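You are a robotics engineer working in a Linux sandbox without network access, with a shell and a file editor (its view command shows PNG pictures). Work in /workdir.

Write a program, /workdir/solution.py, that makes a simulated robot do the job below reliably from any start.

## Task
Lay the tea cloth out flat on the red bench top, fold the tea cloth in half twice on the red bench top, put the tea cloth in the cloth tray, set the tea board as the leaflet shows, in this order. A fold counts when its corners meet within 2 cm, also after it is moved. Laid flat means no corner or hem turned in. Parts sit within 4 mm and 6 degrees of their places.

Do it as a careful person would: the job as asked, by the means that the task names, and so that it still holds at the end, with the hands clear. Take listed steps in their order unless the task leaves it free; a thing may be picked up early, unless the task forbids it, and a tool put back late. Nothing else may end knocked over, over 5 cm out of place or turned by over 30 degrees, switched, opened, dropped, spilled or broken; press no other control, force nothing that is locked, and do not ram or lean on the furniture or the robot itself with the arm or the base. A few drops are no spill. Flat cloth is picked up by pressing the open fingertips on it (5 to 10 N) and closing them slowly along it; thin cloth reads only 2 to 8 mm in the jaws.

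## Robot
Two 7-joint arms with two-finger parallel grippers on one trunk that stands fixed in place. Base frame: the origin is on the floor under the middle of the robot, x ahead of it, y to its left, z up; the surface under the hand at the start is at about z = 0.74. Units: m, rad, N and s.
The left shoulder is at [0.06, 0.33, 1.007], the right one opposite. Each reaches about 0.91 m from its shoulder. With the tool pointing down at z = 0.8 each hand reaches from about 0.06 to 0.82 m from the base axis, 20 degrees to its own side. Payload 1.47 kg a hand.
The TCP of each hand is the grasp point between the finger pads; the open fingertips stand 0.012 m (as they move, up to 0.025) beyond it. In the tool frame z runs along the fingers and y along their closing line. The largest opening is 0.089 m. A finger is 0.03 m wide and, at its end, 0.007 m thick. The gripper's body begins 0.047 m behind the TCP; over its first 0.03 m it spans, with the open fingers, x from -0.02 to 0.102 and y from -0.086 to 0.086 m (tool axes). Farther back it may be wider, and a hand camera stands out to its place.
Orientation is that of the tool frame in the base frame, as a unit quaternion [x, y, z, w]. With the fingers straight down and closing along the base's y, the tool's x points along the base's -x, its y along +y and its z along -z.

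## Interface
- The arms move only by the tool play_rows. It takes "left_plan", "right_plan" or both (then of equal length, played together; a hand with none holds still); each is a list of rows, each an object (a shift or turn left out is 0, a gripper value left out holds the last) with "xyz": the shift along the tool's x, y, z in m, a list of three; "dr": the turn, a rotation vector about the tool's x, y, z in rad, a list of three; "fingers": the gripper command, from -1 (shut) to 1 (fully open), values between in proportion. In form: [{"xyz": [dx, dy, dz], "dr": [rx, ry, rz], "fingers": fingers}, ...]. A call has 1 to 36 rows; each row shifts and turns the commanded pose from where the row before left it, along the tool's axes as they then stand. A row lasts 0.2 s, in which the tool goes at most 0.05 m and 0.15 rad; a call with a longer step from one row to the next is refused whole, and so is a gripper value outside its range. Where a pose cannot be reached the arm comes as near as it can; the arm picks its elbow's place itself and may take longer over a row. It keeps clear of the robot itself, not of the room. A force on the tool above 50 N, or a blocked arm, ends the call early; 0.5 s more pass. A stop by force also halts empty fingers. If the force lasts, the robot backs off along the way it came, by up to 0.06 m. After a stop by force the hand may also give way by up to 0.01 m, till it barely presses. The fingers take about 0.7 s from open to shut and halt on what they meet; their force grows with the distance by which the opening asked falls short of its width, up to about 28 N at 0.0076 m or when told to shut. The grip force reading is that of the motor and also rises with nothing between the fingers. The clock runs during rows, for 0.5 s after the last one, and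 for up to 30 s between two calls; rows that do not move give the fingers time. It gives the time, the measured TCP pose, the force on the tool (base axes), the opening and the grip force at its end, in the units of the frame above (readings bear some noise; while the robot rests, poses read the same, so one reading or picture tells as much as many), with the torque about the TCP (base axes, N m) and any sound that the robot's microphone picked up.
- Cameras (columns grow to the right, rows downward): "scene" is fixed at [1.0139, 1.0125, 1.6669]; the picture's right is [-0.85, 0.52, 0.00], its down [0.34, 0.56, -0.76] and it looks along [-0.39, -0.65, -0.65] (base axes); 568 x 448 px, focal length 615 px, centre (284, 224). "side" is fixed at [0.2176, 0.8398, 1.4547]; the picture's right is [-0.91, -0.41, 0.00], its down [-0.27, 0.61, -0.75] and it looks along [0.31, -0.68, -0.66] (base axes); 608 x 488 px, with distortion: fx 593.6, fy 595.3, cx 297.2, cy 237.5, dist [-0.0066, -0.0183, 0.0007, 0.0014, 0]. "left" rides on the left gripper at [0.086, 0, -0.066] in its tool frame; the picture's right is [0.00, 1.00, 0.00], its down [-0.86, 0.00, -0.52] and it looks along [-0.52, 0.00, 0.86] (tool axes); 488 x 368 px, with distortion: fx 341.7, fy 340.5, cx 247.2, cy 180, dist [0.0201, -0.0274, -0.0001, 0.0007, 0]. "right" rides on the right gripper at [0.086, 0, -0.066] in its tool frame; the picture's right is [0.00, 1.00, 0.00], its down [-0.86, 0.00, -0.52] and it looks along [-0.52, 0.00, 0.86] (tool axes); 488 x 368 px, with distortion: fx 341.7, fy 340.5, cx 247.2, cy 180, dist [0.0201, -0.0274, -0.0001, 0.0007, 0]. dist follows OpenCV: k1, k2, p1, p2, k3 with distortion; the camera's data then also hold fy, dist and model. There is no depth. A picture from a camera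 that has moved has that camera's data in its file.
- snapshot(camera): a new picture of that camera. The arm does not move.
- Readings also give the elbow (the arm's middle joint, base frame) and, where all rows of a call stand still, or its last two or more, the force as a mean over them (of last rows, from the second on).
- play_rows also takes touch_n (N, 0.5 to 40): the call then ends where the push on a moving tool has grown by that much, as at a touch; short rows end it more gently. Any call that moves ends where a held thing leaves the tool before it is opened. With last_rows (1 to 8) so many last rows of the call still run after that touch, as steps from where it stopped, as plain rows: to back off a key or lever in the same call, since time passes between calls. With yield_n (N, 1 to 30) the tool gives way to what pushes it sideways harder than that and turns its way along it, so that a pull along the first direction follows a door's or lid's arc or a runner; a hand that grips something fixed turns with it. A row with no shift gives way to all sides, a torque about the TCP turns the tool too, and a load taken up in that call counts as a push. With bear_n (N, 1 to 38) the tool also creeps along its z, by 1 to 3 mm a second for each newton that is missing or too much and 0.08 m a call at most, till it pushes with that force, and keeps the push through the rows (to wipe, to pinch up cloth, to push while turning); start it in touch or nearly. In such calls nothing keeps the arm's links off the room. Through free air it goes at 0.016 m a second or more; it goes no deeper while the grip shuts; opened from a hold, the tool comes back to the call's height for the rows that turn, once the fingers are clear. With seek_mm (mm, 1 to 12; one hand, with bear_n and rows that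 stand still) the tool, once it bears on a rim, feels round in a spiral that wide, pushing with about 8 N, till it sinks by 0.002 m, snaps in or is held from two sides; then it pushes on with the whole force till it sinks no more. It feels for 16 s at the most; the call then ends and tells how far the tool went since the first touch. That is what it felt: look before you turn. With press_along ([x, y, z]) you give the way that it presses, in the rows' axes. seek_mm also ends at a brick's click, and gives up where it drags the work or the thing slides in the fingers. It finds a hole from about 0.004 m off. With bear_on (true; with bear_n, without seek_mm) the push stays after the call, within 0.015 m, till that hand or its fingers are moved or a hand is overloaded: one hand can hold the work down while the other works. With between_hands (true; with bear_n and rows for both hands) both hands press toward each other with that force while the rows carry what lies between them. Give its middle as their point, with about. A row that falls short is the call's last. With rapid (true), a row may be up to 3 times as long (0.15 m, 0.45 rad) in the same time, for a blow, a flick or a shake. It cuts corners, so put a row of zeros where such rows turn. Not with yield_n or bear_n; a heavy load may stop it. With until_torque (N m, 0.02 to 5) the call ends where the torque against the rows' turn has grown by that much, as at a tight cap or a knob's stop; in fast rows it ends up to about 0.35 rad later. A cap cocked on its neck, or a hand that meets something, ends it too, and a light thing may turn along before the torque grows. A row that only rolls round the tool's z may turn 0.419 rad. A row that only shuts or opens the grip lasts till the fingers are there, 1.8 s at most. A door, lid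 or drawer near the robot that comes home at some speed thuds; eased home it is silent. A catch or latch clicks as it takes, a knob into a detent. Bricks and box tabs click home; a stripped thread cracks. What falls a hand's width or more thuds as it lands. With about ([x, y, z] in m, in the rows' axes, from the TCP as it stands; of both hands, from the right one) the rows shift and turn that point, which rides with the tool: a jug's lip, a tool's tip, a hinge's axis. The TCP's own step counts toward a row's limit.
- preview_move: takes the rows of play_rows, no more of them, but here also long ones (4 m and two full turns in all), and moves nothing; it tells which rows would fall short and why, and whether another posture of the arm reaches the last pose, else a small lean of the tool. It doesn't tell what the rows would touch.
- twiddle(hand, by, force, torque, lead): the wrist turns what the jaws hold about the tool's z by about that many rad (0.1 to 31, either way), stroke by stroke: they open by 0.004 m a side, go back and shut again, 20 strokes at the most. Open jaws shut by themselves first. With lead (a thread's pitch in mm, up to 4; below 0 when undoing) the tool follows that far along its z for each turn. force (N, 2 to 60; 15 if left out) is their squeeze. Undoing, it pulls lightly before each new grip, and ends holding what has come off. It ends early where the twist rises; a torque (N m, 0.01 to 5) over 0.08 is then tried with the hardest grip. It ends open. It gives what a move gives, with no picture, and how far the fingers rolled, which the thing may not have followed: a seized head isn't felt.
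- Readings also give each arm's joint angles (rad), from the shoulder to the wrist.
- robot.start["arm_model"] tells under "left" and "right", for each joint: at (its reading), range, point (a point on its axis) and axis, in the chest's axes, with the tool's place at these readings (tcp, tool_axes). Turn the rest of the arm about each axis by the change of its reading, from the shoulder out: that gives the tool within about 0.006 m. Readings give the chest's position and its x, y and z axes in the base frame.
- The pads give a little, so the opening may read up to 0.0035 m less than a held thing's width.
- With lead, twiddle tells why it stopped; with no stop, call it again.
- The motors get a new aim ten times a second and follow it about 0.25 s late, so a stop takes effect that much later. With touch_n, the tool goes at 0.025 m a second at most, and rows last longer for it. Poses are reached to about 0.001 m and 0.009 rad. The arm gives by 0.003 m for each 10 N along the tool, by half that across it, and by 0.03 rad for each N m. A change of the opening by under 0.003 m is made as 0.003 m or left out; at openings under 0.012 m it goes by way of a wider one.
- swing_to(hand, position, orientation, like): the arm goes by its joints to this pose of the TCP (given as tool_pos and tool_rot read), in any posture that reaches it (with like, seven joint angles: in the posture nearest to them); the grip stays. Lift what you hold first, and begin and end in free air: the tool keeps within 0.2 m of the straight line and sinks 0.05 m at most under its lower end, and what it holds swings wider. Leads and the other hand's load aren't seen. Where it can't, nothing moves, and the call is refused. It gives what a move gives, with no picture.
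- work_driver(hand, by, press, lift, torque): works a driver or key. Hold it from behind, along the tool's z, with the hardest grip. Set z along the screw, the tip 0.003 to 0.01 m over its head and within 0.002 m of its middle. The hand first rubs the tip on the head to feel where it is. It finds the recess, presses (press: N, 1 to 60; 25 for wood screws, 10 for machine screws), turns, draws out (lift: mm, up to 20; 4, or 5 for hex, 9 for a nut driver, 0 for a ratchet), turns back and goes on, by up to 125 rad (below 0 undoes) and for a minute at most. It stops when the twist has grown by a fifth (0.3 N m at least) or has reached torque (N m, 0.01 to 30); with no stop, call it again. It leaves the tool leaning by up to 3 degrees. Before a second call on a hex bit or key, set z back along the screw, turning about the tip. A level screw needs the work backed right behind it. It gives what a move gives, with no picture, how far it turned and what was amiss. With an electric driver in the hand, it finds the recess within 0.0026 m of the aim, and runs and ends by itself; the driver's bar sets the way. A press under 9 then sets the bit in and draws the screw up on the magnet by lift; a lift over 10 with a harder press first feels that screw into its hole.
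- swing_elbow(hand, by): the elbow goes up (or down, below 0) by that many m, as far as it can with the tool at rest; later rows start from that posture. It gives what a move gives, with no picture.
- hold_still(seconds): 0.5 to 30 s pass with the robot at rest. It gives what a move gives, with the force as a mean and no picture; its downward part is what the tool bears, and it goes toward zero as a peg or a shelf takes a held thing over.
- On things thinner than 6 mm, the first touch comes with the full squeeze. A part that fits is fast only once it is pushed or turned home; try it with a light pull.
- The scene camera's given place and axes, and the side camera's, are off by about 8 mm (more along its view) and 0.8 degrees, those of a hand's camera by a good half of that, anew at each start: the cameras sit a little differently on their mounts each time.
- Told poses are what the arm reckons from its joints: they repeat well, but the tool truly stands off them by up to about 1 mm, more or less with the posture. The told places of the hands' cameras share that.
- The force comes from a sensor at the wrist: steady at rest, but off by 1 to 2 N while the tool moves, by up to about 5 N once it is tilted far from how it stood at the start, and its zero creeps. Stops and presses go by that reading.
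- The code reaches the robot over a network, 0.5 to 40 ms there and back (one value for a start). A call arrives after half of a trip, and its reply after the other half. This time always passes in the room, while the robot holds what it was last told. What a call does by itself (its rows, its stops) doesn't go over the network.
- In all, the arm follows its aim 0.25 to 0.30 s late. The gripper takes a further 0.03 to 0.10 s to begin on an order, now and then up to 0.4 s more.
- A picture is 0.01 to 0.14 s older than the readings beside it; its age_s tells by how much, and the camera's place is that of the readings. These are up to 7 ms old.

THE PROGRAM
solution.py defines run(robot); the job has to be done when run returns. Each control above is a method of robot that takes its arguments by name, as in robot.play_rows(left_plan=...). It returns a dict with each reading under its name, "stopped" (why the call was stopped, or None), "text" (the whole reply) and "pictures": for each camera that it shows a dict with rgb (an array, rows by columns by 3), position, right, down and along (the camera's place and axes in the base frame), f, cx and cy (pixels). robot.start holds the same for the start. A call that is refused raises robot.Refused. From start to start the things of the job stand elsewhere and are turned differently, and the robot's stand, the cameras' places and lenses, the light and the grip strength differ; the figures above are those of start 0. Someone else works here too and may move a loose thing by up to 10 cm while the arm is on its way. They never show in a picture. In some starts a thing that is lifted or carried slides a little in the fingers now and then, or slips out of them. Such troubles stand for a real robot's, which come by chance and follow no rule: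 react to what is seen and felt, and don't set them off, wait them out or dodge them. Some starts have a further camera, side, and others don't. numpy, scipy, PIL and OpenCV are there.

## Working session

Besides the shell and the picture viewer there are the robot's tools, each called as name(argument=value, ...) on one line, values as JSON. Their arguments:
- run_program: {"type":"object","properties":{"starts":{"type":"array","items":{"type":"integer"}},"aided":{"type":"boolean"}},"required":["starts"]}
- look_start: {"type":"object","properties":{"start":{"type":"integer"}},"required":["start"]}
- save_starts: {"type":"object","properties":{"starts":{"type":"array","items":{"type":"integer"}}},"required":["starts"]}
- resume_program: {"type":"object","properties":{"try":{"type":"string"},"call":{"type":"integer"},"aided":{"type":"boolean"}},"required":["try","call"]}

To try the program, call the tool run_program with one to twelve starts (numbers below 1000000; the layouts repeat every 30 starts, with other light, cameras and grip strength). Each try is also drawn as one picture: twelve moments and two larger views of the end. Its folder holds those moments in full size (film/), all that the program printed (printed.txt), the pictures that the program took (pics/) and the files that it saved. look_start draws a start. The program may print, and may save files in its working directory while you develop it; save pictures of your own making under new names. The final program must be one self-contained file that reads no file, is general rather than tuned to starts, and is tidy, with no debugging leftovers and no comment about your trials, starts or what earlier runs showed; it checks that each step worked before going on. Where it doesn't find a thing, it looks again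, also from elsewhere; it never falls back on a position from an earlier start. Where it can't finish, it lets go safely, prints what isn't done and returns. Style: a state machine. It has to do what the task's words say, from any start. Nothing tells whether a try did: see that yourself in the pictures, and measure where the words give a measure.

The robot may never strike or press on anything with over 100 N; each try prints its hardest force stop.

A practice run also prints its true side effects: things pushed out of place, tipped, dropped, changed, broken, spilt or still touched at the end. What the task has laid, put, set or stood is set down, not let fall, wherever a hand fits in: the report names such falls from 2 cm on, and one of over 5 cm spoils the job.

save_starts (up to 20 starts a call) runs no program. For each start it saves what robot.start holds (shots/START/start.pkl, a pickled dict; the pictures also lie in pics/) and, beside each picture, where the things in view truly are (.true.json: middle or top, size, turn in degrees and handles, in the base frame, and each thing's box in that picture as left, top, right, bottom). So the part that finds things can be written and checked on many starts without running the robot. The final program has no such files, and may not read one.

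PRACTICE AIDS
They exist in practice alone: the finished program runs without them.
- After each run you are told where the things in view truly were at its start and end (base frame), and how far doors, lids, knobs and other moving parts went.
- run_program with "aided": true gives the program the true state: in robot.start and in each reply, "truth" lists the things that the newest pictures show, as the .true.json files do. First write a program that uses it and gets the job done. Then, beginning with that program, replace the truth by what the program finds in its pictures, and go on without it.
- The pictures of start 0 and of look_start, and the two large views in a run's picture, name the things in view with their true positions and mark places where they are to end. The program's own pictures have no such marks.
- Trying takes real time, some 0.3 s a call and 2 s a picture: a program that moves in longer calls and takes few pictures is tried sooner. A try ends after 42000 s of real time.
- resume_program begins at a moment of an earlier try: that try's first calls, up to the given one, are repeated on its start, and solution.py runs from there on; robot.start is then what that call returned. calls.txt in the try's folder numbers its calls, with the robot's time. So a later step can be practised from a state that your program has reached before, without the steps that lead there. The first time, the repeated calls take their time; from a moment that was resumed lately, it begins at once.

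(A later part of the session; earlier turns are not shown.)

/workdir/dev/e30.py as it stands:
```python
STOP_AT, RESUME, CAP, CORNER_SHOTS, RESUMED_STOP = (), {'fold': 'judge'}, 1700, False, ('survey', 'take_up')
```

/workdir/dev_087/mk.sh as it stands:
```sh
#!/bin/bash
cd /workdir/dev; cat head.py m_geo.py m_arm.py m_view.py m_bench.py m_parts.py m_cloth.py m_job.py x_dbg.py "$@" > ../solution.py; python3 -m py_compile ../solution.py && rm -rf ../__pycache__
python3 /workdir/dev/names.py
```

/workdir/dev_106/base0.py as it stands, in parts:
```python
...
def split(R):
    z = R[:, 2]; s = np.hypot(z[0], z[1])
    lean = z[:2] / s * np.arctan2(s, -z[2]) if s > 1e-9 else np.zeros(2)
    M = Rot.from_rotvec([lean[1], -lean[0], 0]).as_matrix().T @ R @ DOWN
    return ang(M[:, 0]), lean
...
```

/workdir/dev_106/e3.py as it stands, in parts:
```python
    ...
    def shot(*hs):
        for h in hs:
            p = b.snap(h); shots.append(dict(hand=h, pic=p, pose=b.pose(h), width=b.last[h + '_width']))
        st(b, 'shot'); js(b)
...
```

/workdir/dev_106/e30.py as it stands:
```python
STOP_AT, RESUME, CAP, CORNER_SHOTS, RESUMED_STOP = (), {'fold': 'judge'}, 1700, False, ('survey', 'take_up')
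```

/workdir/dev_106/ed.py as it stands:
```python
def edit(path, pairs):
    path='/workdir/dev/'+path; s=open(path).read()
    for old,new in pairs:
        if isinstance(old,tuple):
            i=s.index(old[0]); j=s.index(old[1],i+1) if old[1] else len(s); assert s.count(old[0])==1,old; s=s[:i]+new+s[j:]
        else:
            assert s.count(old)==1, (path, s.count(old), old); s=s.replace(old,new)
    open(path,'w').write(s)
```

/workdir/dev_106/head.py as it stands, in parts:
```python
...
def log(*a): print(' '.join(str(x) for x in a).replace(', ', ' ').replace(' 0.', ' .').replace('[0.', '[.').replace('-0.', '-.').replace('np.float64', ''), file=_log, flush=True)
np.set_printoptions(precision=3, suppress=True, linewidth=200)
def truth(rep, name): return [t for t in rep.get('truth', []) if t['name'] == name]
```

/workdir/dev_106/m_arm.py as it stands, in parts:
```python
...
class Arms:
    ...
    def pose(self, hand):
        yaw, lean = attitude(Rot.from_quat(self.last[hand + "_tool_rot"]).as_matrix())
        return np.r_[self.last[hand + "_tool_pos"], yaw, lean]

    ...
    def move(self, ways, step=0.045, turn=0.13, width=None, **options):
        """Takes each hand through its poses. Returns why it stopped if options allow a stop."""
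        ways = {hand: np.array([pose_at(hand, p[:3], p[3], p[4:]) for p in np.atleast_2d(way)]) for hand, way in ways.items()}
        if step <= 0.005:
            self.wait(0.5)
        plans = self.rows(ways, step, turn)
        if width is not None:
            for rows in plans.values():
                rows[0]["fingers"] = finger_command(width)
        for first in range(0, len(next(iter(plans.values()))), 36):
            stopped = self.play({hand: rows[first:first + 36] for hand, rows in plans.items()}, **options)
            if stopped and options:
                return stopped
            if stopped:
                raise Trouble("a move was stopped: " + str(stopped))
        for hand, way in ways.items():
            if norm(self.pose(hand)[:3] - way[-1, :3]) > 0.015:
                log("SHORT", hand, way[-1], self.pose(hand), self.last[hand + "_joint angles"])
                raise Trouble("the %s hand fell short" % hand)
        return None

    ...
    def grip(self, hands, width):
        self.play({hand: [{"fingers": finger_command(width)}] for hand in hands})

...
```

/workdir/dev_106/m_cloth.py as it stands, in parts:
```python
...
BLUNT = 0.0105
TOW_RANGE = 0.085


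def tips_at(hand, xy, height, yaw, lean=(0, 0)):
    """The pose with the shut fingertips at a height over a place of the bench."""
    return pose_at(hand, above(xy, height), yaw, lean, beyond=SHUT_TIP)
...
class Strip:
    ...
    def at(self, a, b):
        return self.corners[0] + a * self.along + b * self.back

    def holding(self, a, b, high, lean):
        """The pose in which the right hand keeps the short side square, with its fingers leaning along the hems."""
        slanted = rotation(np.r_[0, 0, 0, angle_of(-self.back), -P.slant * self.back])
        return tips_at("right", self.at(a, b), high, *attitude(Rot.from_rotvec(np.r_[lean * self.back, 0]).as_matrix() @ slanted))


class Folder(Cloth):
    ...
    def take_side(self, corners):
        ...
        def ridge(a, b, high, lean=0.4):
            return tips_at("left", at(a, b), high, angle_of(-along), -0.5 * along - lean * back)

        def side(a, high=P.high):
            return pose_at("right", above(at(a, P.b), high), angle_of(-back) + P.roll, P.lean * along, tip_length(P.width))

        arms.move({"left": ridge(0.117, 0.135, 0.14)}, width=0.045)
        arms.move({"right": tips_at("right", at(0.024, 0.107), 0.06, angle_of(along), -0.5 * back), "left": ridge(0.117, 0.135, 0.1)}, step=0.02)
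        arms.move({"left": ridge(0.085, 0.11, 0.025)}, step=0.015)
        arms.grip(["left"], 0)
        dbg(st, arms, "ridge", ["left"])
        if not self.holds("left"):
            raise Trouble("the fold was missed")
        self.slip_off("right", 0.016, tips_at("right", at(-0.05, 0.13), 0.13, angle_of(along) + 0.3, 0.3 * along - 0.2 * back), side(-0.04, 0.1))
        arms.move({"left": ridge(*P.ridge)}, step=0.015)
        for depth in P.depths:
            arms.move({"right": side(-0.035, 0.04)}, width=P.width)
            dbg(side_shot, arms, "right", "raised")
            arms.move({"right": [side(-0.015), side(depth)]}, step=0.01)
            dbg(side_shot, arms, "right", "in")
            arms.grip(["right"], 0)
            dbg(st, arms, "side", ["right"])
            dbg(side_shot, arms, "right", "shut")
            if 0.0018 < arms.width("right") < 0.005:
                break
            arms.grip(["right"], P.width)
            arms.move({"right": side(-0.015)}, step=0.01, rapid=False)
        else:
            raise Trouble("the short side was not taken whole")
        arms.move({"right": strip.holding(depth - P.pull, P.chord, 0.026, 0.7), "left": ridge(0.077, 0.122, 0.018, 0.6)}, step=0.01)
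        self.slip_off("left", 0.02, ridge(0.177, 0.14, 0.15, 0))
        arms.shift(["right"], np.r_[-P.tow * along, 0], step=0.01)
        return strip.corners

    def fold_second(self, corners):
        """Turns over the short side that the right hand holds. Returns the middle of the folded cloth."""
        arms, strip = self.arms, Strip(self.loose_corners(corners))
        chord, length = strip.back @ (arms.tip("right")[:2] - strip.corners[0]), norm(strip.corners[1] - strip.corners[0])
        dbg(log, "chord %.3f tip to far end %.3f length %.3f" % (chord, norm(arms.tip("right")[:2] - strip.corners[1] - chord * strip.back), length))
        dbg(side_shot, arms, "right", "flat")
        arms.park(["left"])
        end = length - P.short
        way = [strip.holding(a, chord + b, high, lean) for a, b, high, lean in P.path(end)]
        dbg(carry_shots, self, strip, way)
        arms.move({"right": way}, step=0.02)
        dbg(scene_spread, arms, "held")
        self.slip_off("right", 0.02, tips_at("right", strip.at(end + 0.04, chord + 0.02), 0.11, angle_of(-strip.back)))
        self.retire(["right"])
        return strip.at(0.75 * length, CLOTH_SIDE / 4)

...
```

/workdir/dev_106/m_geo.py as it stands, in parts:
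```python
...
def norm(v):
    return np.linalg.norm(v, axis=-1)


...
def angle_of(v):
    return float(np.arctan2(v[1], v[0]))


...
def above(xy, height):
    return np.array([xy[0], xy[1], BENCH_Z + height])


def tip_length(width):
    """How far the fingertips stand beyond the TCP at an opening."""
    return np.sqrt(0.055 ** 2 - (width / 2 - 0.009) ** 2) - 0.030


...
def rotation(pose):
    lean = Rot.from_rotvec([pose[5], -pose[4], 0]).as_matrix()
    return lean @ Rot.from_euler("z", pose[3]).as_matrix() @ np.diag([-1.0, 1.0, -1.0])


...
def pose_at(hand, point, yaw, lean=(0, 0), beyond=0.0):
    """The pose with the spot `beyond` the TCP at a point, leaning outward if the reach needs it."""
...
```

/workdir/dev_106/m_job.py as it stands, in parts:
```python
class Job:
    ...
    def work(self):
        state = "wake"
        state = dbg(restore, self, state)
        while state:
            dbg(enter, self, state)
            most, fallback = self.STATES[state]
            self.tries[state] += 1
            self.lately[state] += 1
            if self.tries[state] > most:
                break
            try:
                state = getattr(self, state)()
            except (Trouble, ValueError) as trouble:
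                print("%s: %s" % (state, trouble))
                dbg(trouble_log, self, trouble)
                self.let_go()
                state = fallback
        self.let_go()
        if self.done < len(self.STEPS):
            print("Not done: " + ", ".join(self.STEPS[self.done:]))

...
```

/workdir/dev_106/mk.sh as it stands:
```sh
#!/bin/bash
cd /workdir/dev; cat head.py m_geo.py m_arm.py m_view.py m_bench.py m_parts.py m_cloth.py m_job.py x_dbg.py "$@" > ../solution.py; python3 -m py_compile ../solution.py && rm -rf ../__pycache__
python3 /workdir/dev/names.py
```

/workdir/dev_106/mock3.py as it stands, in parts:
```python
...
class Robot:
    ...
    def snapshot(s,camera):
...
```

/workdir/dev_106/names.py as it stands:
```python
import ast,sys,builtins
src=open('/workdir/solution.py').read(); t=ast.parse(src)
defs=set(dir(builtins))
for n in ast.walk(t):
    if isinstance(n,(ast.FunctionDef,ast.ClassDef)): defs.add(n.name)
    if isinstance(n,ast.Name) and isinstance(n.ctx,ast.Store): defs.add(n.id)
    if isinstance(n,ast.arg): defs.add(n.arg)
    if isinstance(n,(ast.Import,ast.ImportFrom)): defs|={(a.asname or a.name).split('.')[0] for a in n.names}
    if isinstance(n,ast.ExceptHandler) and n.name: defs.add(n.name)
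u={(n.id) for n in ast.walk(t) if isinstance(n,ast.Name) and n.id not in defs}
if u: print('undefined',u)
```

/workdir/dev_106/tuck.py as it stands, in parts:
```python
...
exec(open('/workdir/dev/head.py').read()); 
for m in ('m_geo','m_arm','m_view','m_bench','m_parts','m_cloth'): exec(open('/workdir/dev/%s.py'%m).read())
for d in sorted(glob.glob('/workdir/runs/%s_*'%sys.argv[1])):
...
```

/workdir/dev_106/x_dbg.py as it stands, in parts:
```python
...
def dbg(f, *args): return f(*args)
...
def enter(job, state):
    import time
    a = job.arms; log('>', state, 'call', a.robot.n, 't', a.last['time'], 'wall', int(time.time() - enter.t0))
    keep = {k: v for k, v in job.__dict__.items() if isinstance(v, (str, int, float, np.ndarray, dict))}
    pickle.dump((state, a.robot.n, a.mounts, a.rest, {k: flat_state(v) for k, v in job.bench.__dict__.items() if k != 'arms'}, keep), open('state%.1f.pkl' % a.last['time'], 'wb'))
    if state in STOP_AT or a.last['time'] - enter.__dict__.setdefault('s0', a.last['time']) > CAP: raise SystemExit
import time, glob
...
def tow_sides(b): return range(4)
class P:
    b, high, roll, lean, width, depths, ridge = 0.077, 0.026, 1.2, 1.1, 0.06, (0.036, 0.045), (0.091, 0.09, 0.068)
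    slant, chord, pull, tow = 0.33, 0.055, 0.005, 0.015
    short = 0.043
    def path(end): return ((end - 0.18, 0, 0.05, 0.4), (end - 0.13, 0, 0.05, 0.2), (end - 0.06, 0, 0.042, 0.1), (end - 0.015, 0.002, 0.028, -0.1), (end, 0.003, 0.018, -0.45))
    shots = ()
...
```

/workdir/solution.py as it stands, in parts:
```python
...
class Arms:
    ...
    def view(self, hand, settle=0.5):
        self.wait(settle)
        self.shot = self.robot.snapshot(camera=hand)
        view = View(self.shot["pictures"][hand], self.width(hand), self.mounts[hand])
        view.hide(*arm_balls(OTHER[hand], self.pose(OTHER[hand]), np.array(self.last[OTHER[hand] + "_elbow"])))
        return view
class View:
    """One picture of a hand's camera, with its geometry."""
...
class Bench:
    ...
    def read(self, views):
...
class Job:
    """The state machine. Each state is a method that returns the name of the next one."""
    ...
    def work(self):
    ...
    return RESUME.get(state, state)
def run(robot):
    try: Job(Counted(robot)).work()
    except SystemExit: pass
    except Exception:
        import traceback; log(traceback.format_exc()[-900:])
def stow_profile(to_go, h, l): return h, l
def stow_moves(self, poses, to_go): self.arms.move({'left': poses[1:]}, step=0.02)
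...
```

```bash
cd /workdir/dev; cat > /tmp/e.py <<'Q'
from ed import edit
edit('m_cloth.py',[
('''        slanted = rotation(np.r_[0, 0, 0, angle_of(-self.back), -P.slant * self.back])''','''        slanted = rotation(np.r_[0, 0, 0, angle_of(-self.back), -0.33 * self.back])'''),
('''        def side(a, high=P.high):
            return pose_at("right", above(at(a, P.b), high), angle_of(-back) + P.roll, P.lean * along, tip_length(P.width))
''','''        def side(a, high=0.026):
            return pose_at("right", above(at(a, 0.077), high), angle_of(-back) + 1.2, 1.1 * along, tip_length(SIDE_OPENING))
'''),
('ridge(*P.ridge)','ridge(0.091, 0.09, 0.068)'),
('for depth in P.depths:','for depth in (0.036, 0.045):'),
('side(-0.035, 0.04)}, width=P.width)','side(-0.035, 0.04)}, width=SIDE_OPENING)'),
('arms.grip(["right"], P.width)','arms.grip(["right"], SIDE_OPENING)'),
('strip.holding(depth - P.pull, P.chord, 0.026, 0.7)','strip.holding(depth - 0.005, 0.055, 0.026, 0.7)'),
('np.r_[-P.tow * along, 0]','np.r_[-0.015 * along, 0]'),
('''        end = length - P.short
        way = [strip.holding(a, chord + b, high, lean) for a, b, high, lean in P.path(end)]
        dbg(carry_shots, self, strip, way)
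        arms.move({"right": way}, step=0.02)
''','''        end = length - 0.043
        arms.move({"right": [strip.holding(end - to_go, chord + b, high, lean) for to_go, b, high, lean in FLAP_TRACK]}, step=0.02)
'''),
('''TOW_RANGE = 0.085
''','''TOW_RANGE = 0.085
SIDE_OPENING = 0.06
FLAP_TRACK = (  # in the second fold: how far the hand still has to go, its shift to the first fold, its height and its lean
    (0.18, 0, 0.05, 0.4), (0.13, 0, 0.05, 0.2), (0.06, 0, 0.042, 0.1), (0.015, 0.002, 0.028, -0.1), (0, 0.003, 0.018, -0.45))
'''),
])
edit('x_dbg.py',[(('class P:',None),'')])
edit('m_arm.py',[('''            if norm(self.pose(hand)[:3] - way[-1, :3]) > 0.015:
                log("SHORT", hand,''','''            if norm(self.pose(hand)[:3] - way[-1, :3]) > (0.04 if "bear_n" in options else 0.015):
                dbg(log, "SHORT", hand,''')])
edit('m_job.py',[('except (Trouble, ValueError) as trouble:','except (Trouble, ValueError, IndexError) as trouble:'),
('''        state = dbg(restore, self, state)
''','''        state = dbg(restore, self, state)
''')])
Q
PYTHONPATH=. python3 /tmp/e.py; grep -n "P\.[a-z]" m_*.py x_dbg.py | grep -v MAP | head; cat mock3.py | head -80
```

```text
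x_dbg.py:83:    pickle.dump((v.__dict__, tuple(P.bench.board), P.arms.shot.get('truth')), open('board%02d.pkl' % len(P.bench.seated), 'wb'))
"""kinematic mock of the whole job with real survey data and a drawn cloth: catches exceptions, hand gaps and reach"""
import sys,pickle,os,time,inspect; sys.path.insert(0,'/workdir'); sys.path.insert(0,'/workdir/dev')
os.makedirs('/tmp/mock',exist_ok=True)
import numpy as np,cv2
start=pickle.load(open('/workdir/shots/0/start.pkl','rb')); os.chdir('/tmp/mock')
import solution as S
from scipy.spatial.transform import Rotation as Rot
QUIET='-q' in sys.argv
L0=S.log
if QUIET: S.log=lambda *a: L0(*a) if str(a[0]).startswith(('TROUBLE','stow','zone','Trace','SHORT')) or 'Error' in str(a[0]) else None
def load(path):
    D,T=pickle.load(open(path,'rb')); out=[]
    for tag,h,d,p,tr in D:
        v=S.View.__new__(S.View); v.__dict__.update(d); v.tag=tag; out.append(v)
    return out,T
def stack(): 
    f=sys._getframe(); n=[]
    while f: n.append(f.f_code.co_name); f=f.f_back
    return n
class Robot:
    class Refused(Exception): pass
    def __init__(s): s.start=dict(start); s.r=dict(s.start); s.r['left_joint angles']=s.r['right_joint angles']=[0]*7; s.n=0; s.told=set(); s.hangs=0; s.judged=0
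    def rep(s,**k): s.n+=1; return dict(s.r,stopped=None,text='',**k)
    def warn(s,tag,*a):
        key=(tag,[n for n in stack() if n not in ('stack','warn','play_rows','play2','nudge','call','play','move','shift')][0])
        if key not in s.told: s.told.add(key); print('  ',*key,*a)
    def play_rows(s,left_plan=None,right_plan=None,**o):
        assert not(left_plan and right_plan) or len(left_plan)==len(right_plan)
        part='take' in stack()
        if 'lower' in stack() and o.get('touch_n') and abs(np.sum([r['xyz'] for r in left_plan or right_plan],0)[2])>.015:
            h='left' if left_plan else 'right'; s.play2(left_plan,right_plan,part); s.r[h+'_tool_pos']=s.r[h+'_tool_pos']+[0,0,.025]; return dict(s.rep(),stopped='touch')
        return s.play2(left_plan,right_plan,part)
    def play2(s,left_plan,right_plan,part):
        for i in range(len(left_plan or right_plan)):
            assert i<36
            for h,P in(('left',left_plan),('right',right_plan)):
                if not P: continue
                r=P[i]; R=Rot.from_quat(s.r[h+'_tool_rot']); assert S.norm(r.get('xyz',[0]))<=.0501 and S.norm(r.get('dr',[0]))<=.1501,r
                s.r[h+'_tool_pos']=np.array(s.r[h+'_tool_pos'])+R.apply(r.get('xyz',[0,0,0]))
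                s.r[h+'_tool_rot']=(R*Rot.from_rotvec(r.get('dr',[0,0,0]))).as_quat()
                if 'fingers' in r:
                    w=(r['fingers']+1)/2*.089; s.r[h+'_width']=w if w>0 else s.r[h+'_width']-.021 if part else .004 if 'squeeze_edge' in stack() else .0024
            a=S.Arms(s); a.last=s.r; g=S.arm_gap({h:a.pose(h) for h in S.HANDS})
            if g<0.0: s.warn('GAP',round(g,3),a.pose('left'),a.pose('right'))
            for h in S.HANDS:
                p=a.pose(h); d=S.wrist_distance(h,p)
                if d>.655 or d<.15: s.warn('REACH '+h,round(d,3),p)
                if abs(S.twist(h,p,p[3]))>2.8: s.warn('TWIST '+h,round(S.twist(h,p,p[3]),2),p)
                b=Robot.job.bench
                if b.zone is not None and not part and p[2]<1.0 and not {'carry','let_go','lower','seat','take_up'}&set(stack()):
                    sh=S.hand_shape(s.r[h+'_width']); C=p[:3]+sh[:,:3]@S.rotation(p).T; cl=b.clutter; b.clutter=cl&False; D,H=b.surroundings(C); b.clutter=cl
                    G=np.hypot(np.maximum(D,0),np.maximum(C[:,2:]-.74-H,0))-sh[:,3:]
                    if G.min()<0 and 'stow' not in stack(): s.warn('HIT '+h,round(G.min(),3),'height',H[np.argmin(G.min(0))],p)
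        s.r['time']+=.2*(i+1)+.5
        return s.rep()
    def swing_to(s,hand,position,orientation,like=None): s.r[hand+'_tool_pos']=position; s.r[hand+'_tool_rot']=orientation; return s.rep()
    def hold_still(s,seconds): s.r['time']+=seconds; return s.rep()
    def snapshot(s,camera):
        if camera=='scene': return dict(truth=[])
        N=stack(); b=Robot.job.bench
        if 'squeeze_edge' in N: return dict(pictures={camera:dict(start['pictures'][camera],rgb=np.zeros((368,488,3),np.uint8)+np.uint8([130,60,55]))},truth=[])
        if not {'look','hanging_tip','find_tray'}&set(N): return dict(pictures={camera:start['pictures'][camera]},truth=[])
        R=Rot.from_quat(s.r[camera+'_tool_rot']).as_matrix(); A=R@S.CAMERA_AXES; o=S.OTHER[camera]
        pic=dict(start['pictures'][camera],right=A[:,0],down=A[:,1],along=A[:,2],position=s.r[camera+'_tool_pos']+R@S.CAMERA_AT)
        im=np.zeros((368,488,3),np.uint8)+np.uint8([130,60,55]); v=S.View(dict(pic,rgb=im),.089); p=np.array(s.r[o+'_tool_pos']); col=(210,180,150)
        def rect(c,a,b_,yaw=0): return np.c_[c+S.turned(np.array([[a*i,b_*j] for i,j in((1,1),(1,-1),(-1,-1),(-1,1))])/2,yaw),np.full(4,.742)]
        if 'hanging_tip' in N:
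            s.hangs+=1; L=.25 if s.hangs<9 else .41; Ro=Rot.from_quat(s.r[o+'_tool_rot']).as_matrix()
            P=p+np.array([[0,0,0],[.02,.01,L],[.05,0,L-.06],[-.05,0,L-.06],[0,.05,L-.06],[0,-.05,L-.06]])@Ro.T
        elif 'find_tray' in N: P=rect(b.tray.centre,.21,.21,b.tray.yaw); col=(160,92,72)
        elif 'judge_tray' in N: P=rect(b.tray.centre,.148,.148)
        elif 'side_corner' in N: P=rect(p[:2]+[.145,-S.SIDE[o]*.145],.29,.29)
        elif 'judge' in N or 'shift_heap' in N:
            s.judged+='judge' in N; P=rect(Robot.job.cloth_at,.15,.15) if s.judged<2 else rect(b.zone,*[(.2,.29),(.2,.29),(.2,.29),(.27,.29),(.27,.29),(.27,.29),(.297,.297)][min(s.judged-2,6)],.1)
        elif 'loose_corners' in N: P=rect(b.fold-[.056,0],.146,.297)
        elif 'stow' in N or 'fold' in N: P=rect(b.tray.centre if s.r['left_tool_pos'][1]>b.zone[1]+.2 else Robot.job.cloth_at,.148,.148)
        else: P=rect(b.zone,.295,.295)
        cv2.fillConvexPoly(im,cv2.convexHull((16*v.project(P)).astype(np.int32)),col,cv2.LINE_AA,4)
        return dict(pictures={camera:dict(pic,rgb=im)},truth=[])
init=S.Job.__init__
```

```bash
cd /workdir/dev; cat > top.py <<'Q'
"""Lays the tea cloth flat, folds it twice, puts it in the tray and sets the tea board.

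The program is a state machine (Job). It sees with the two hands' cameras alone; Bench keeps
what they have shown, Parts moves the tea set, and Spreader and Folder handle the cloth.
"""
from collections import Counter, namedtuple
from contextlib import contextmanager, suppress
from itertools import chain, permutations, product

import cv2
import numpy as np
from scipy import ndimage, optimize, spatial
from scipy.spatial.transform import Rotation as Rot

Q
cat > final.py <<'Q'
"""builds the clean solution.py"""
import re, subprocess
parts = [open('/workdir/dev/%s.py' % n).read().strip('\n') for n in 'm_geo m_arm m_view m_bench m_parts m_cloth m_job'.split()]
src = open('/workdir/dev/top.py').read() + '\n\n\n'.join(parts) + '\n\n\ndef run(robot):\n    Job(robot).work()\n'
src = '\n'.join(l for l in src.split('\n') if not re.match(r'\s*(\w+ = )?dbg\(', l))
src = src.replace('self.shot = self.robot.snapshot(camera=hand)\n        view = View(self.shot["pictures"][hand],', 'picture = self.robot.snapshot(camera=hand)["pictures"][hand]\n        view = View(picture,')
assert 'dbg' not in src and 'log(' not in src.replace('np.log(', '') and '.shot' not in src
compile(src, 'solution.py', 'exec')
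open('/workdir/solution.py', 'w').write(src)
subprocess.run(['python3', '/workdir/dev/names.py'])
print(len(src.split('\n')), 'lines')
Q
python3 final.py; python3 -m pyflakes ../solution.py 2>&1 | head; cd ..; dev/mk.sh e30.py; time python3 dev/mock3.py -q 107 120 121 2>&1 | cut -c1-200 | tail -30
```

```text
2104 lines
python3.13: No module named pyflakes
clock 07:16:10
== 107
zone [.525 .   ] near .325 far .76 parts 8
   REACH left slide_jaws 0.656 [ 0.795  0.407  0.776  2.148  0.036 -0.044]
107 calls 632 time 1041 cpu 15 Counter({'set_board': 15, 'judge': 8, 'clear': 5, 'tow': 3, 'hang': 2, 'smooth': 2, 'wake': 1, 'take_up': 1, 'open_kite': 1, 'lay_anew': 1, 'fold': 1, 'stow': 1, 'judge_
== 120
zone [.525 .   ] near .325 far .82 parts 8
120 calls 651 time 1074 cpu 16 Counter({'set_board': 15, 'judge': 8, 'clear': 6, 'tow': 3, 'hang': 2, 'smooth': 2, 'wake': 1, 'take_up': 1, 'open_kite': 1, 'lay_anew': 1, 'fold': 1, 'stow': 1, 'judge_
== 121
zone [.48 .  ] near .275 far .8 parts 8
121 calls 614 time 1021 cpu 17 Counter({'set_board': 12, 'clear': 8, 'judge': 8, 'tow': 3, 'hang': 2, 'smooth': 2, 'wake': 1, 'take_up': 1, 'open_kite': 1, 'lay_anew': 1, 'fold': 1, 'stow': 1, 'judge_
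real	0m49.420s
user	0m46.547s
sys	0m0.958s
```

```bash
cd /workdir/dev; python3 - <<'Q'
s=open('x_dbg.py').read()
s=s.replace("    if state in STOP_AT or a.last","    if job.done >= globals().get('STOP_DONE', 9) or state in STOP_AT or a.last")
open('x_dbg.py','w').write(s)
Q
cat > e42.py <<'Q'
STOP_AT, RESUME, CAP, CORNER_SHOTS, RESUMED_STOP, STOP_DONE = (), {'fold': 'judge'}, 1000, False, ('take_up',), 3
Q
cd ..; dev/mk.sh e42.py
```

```text
(no output)
```

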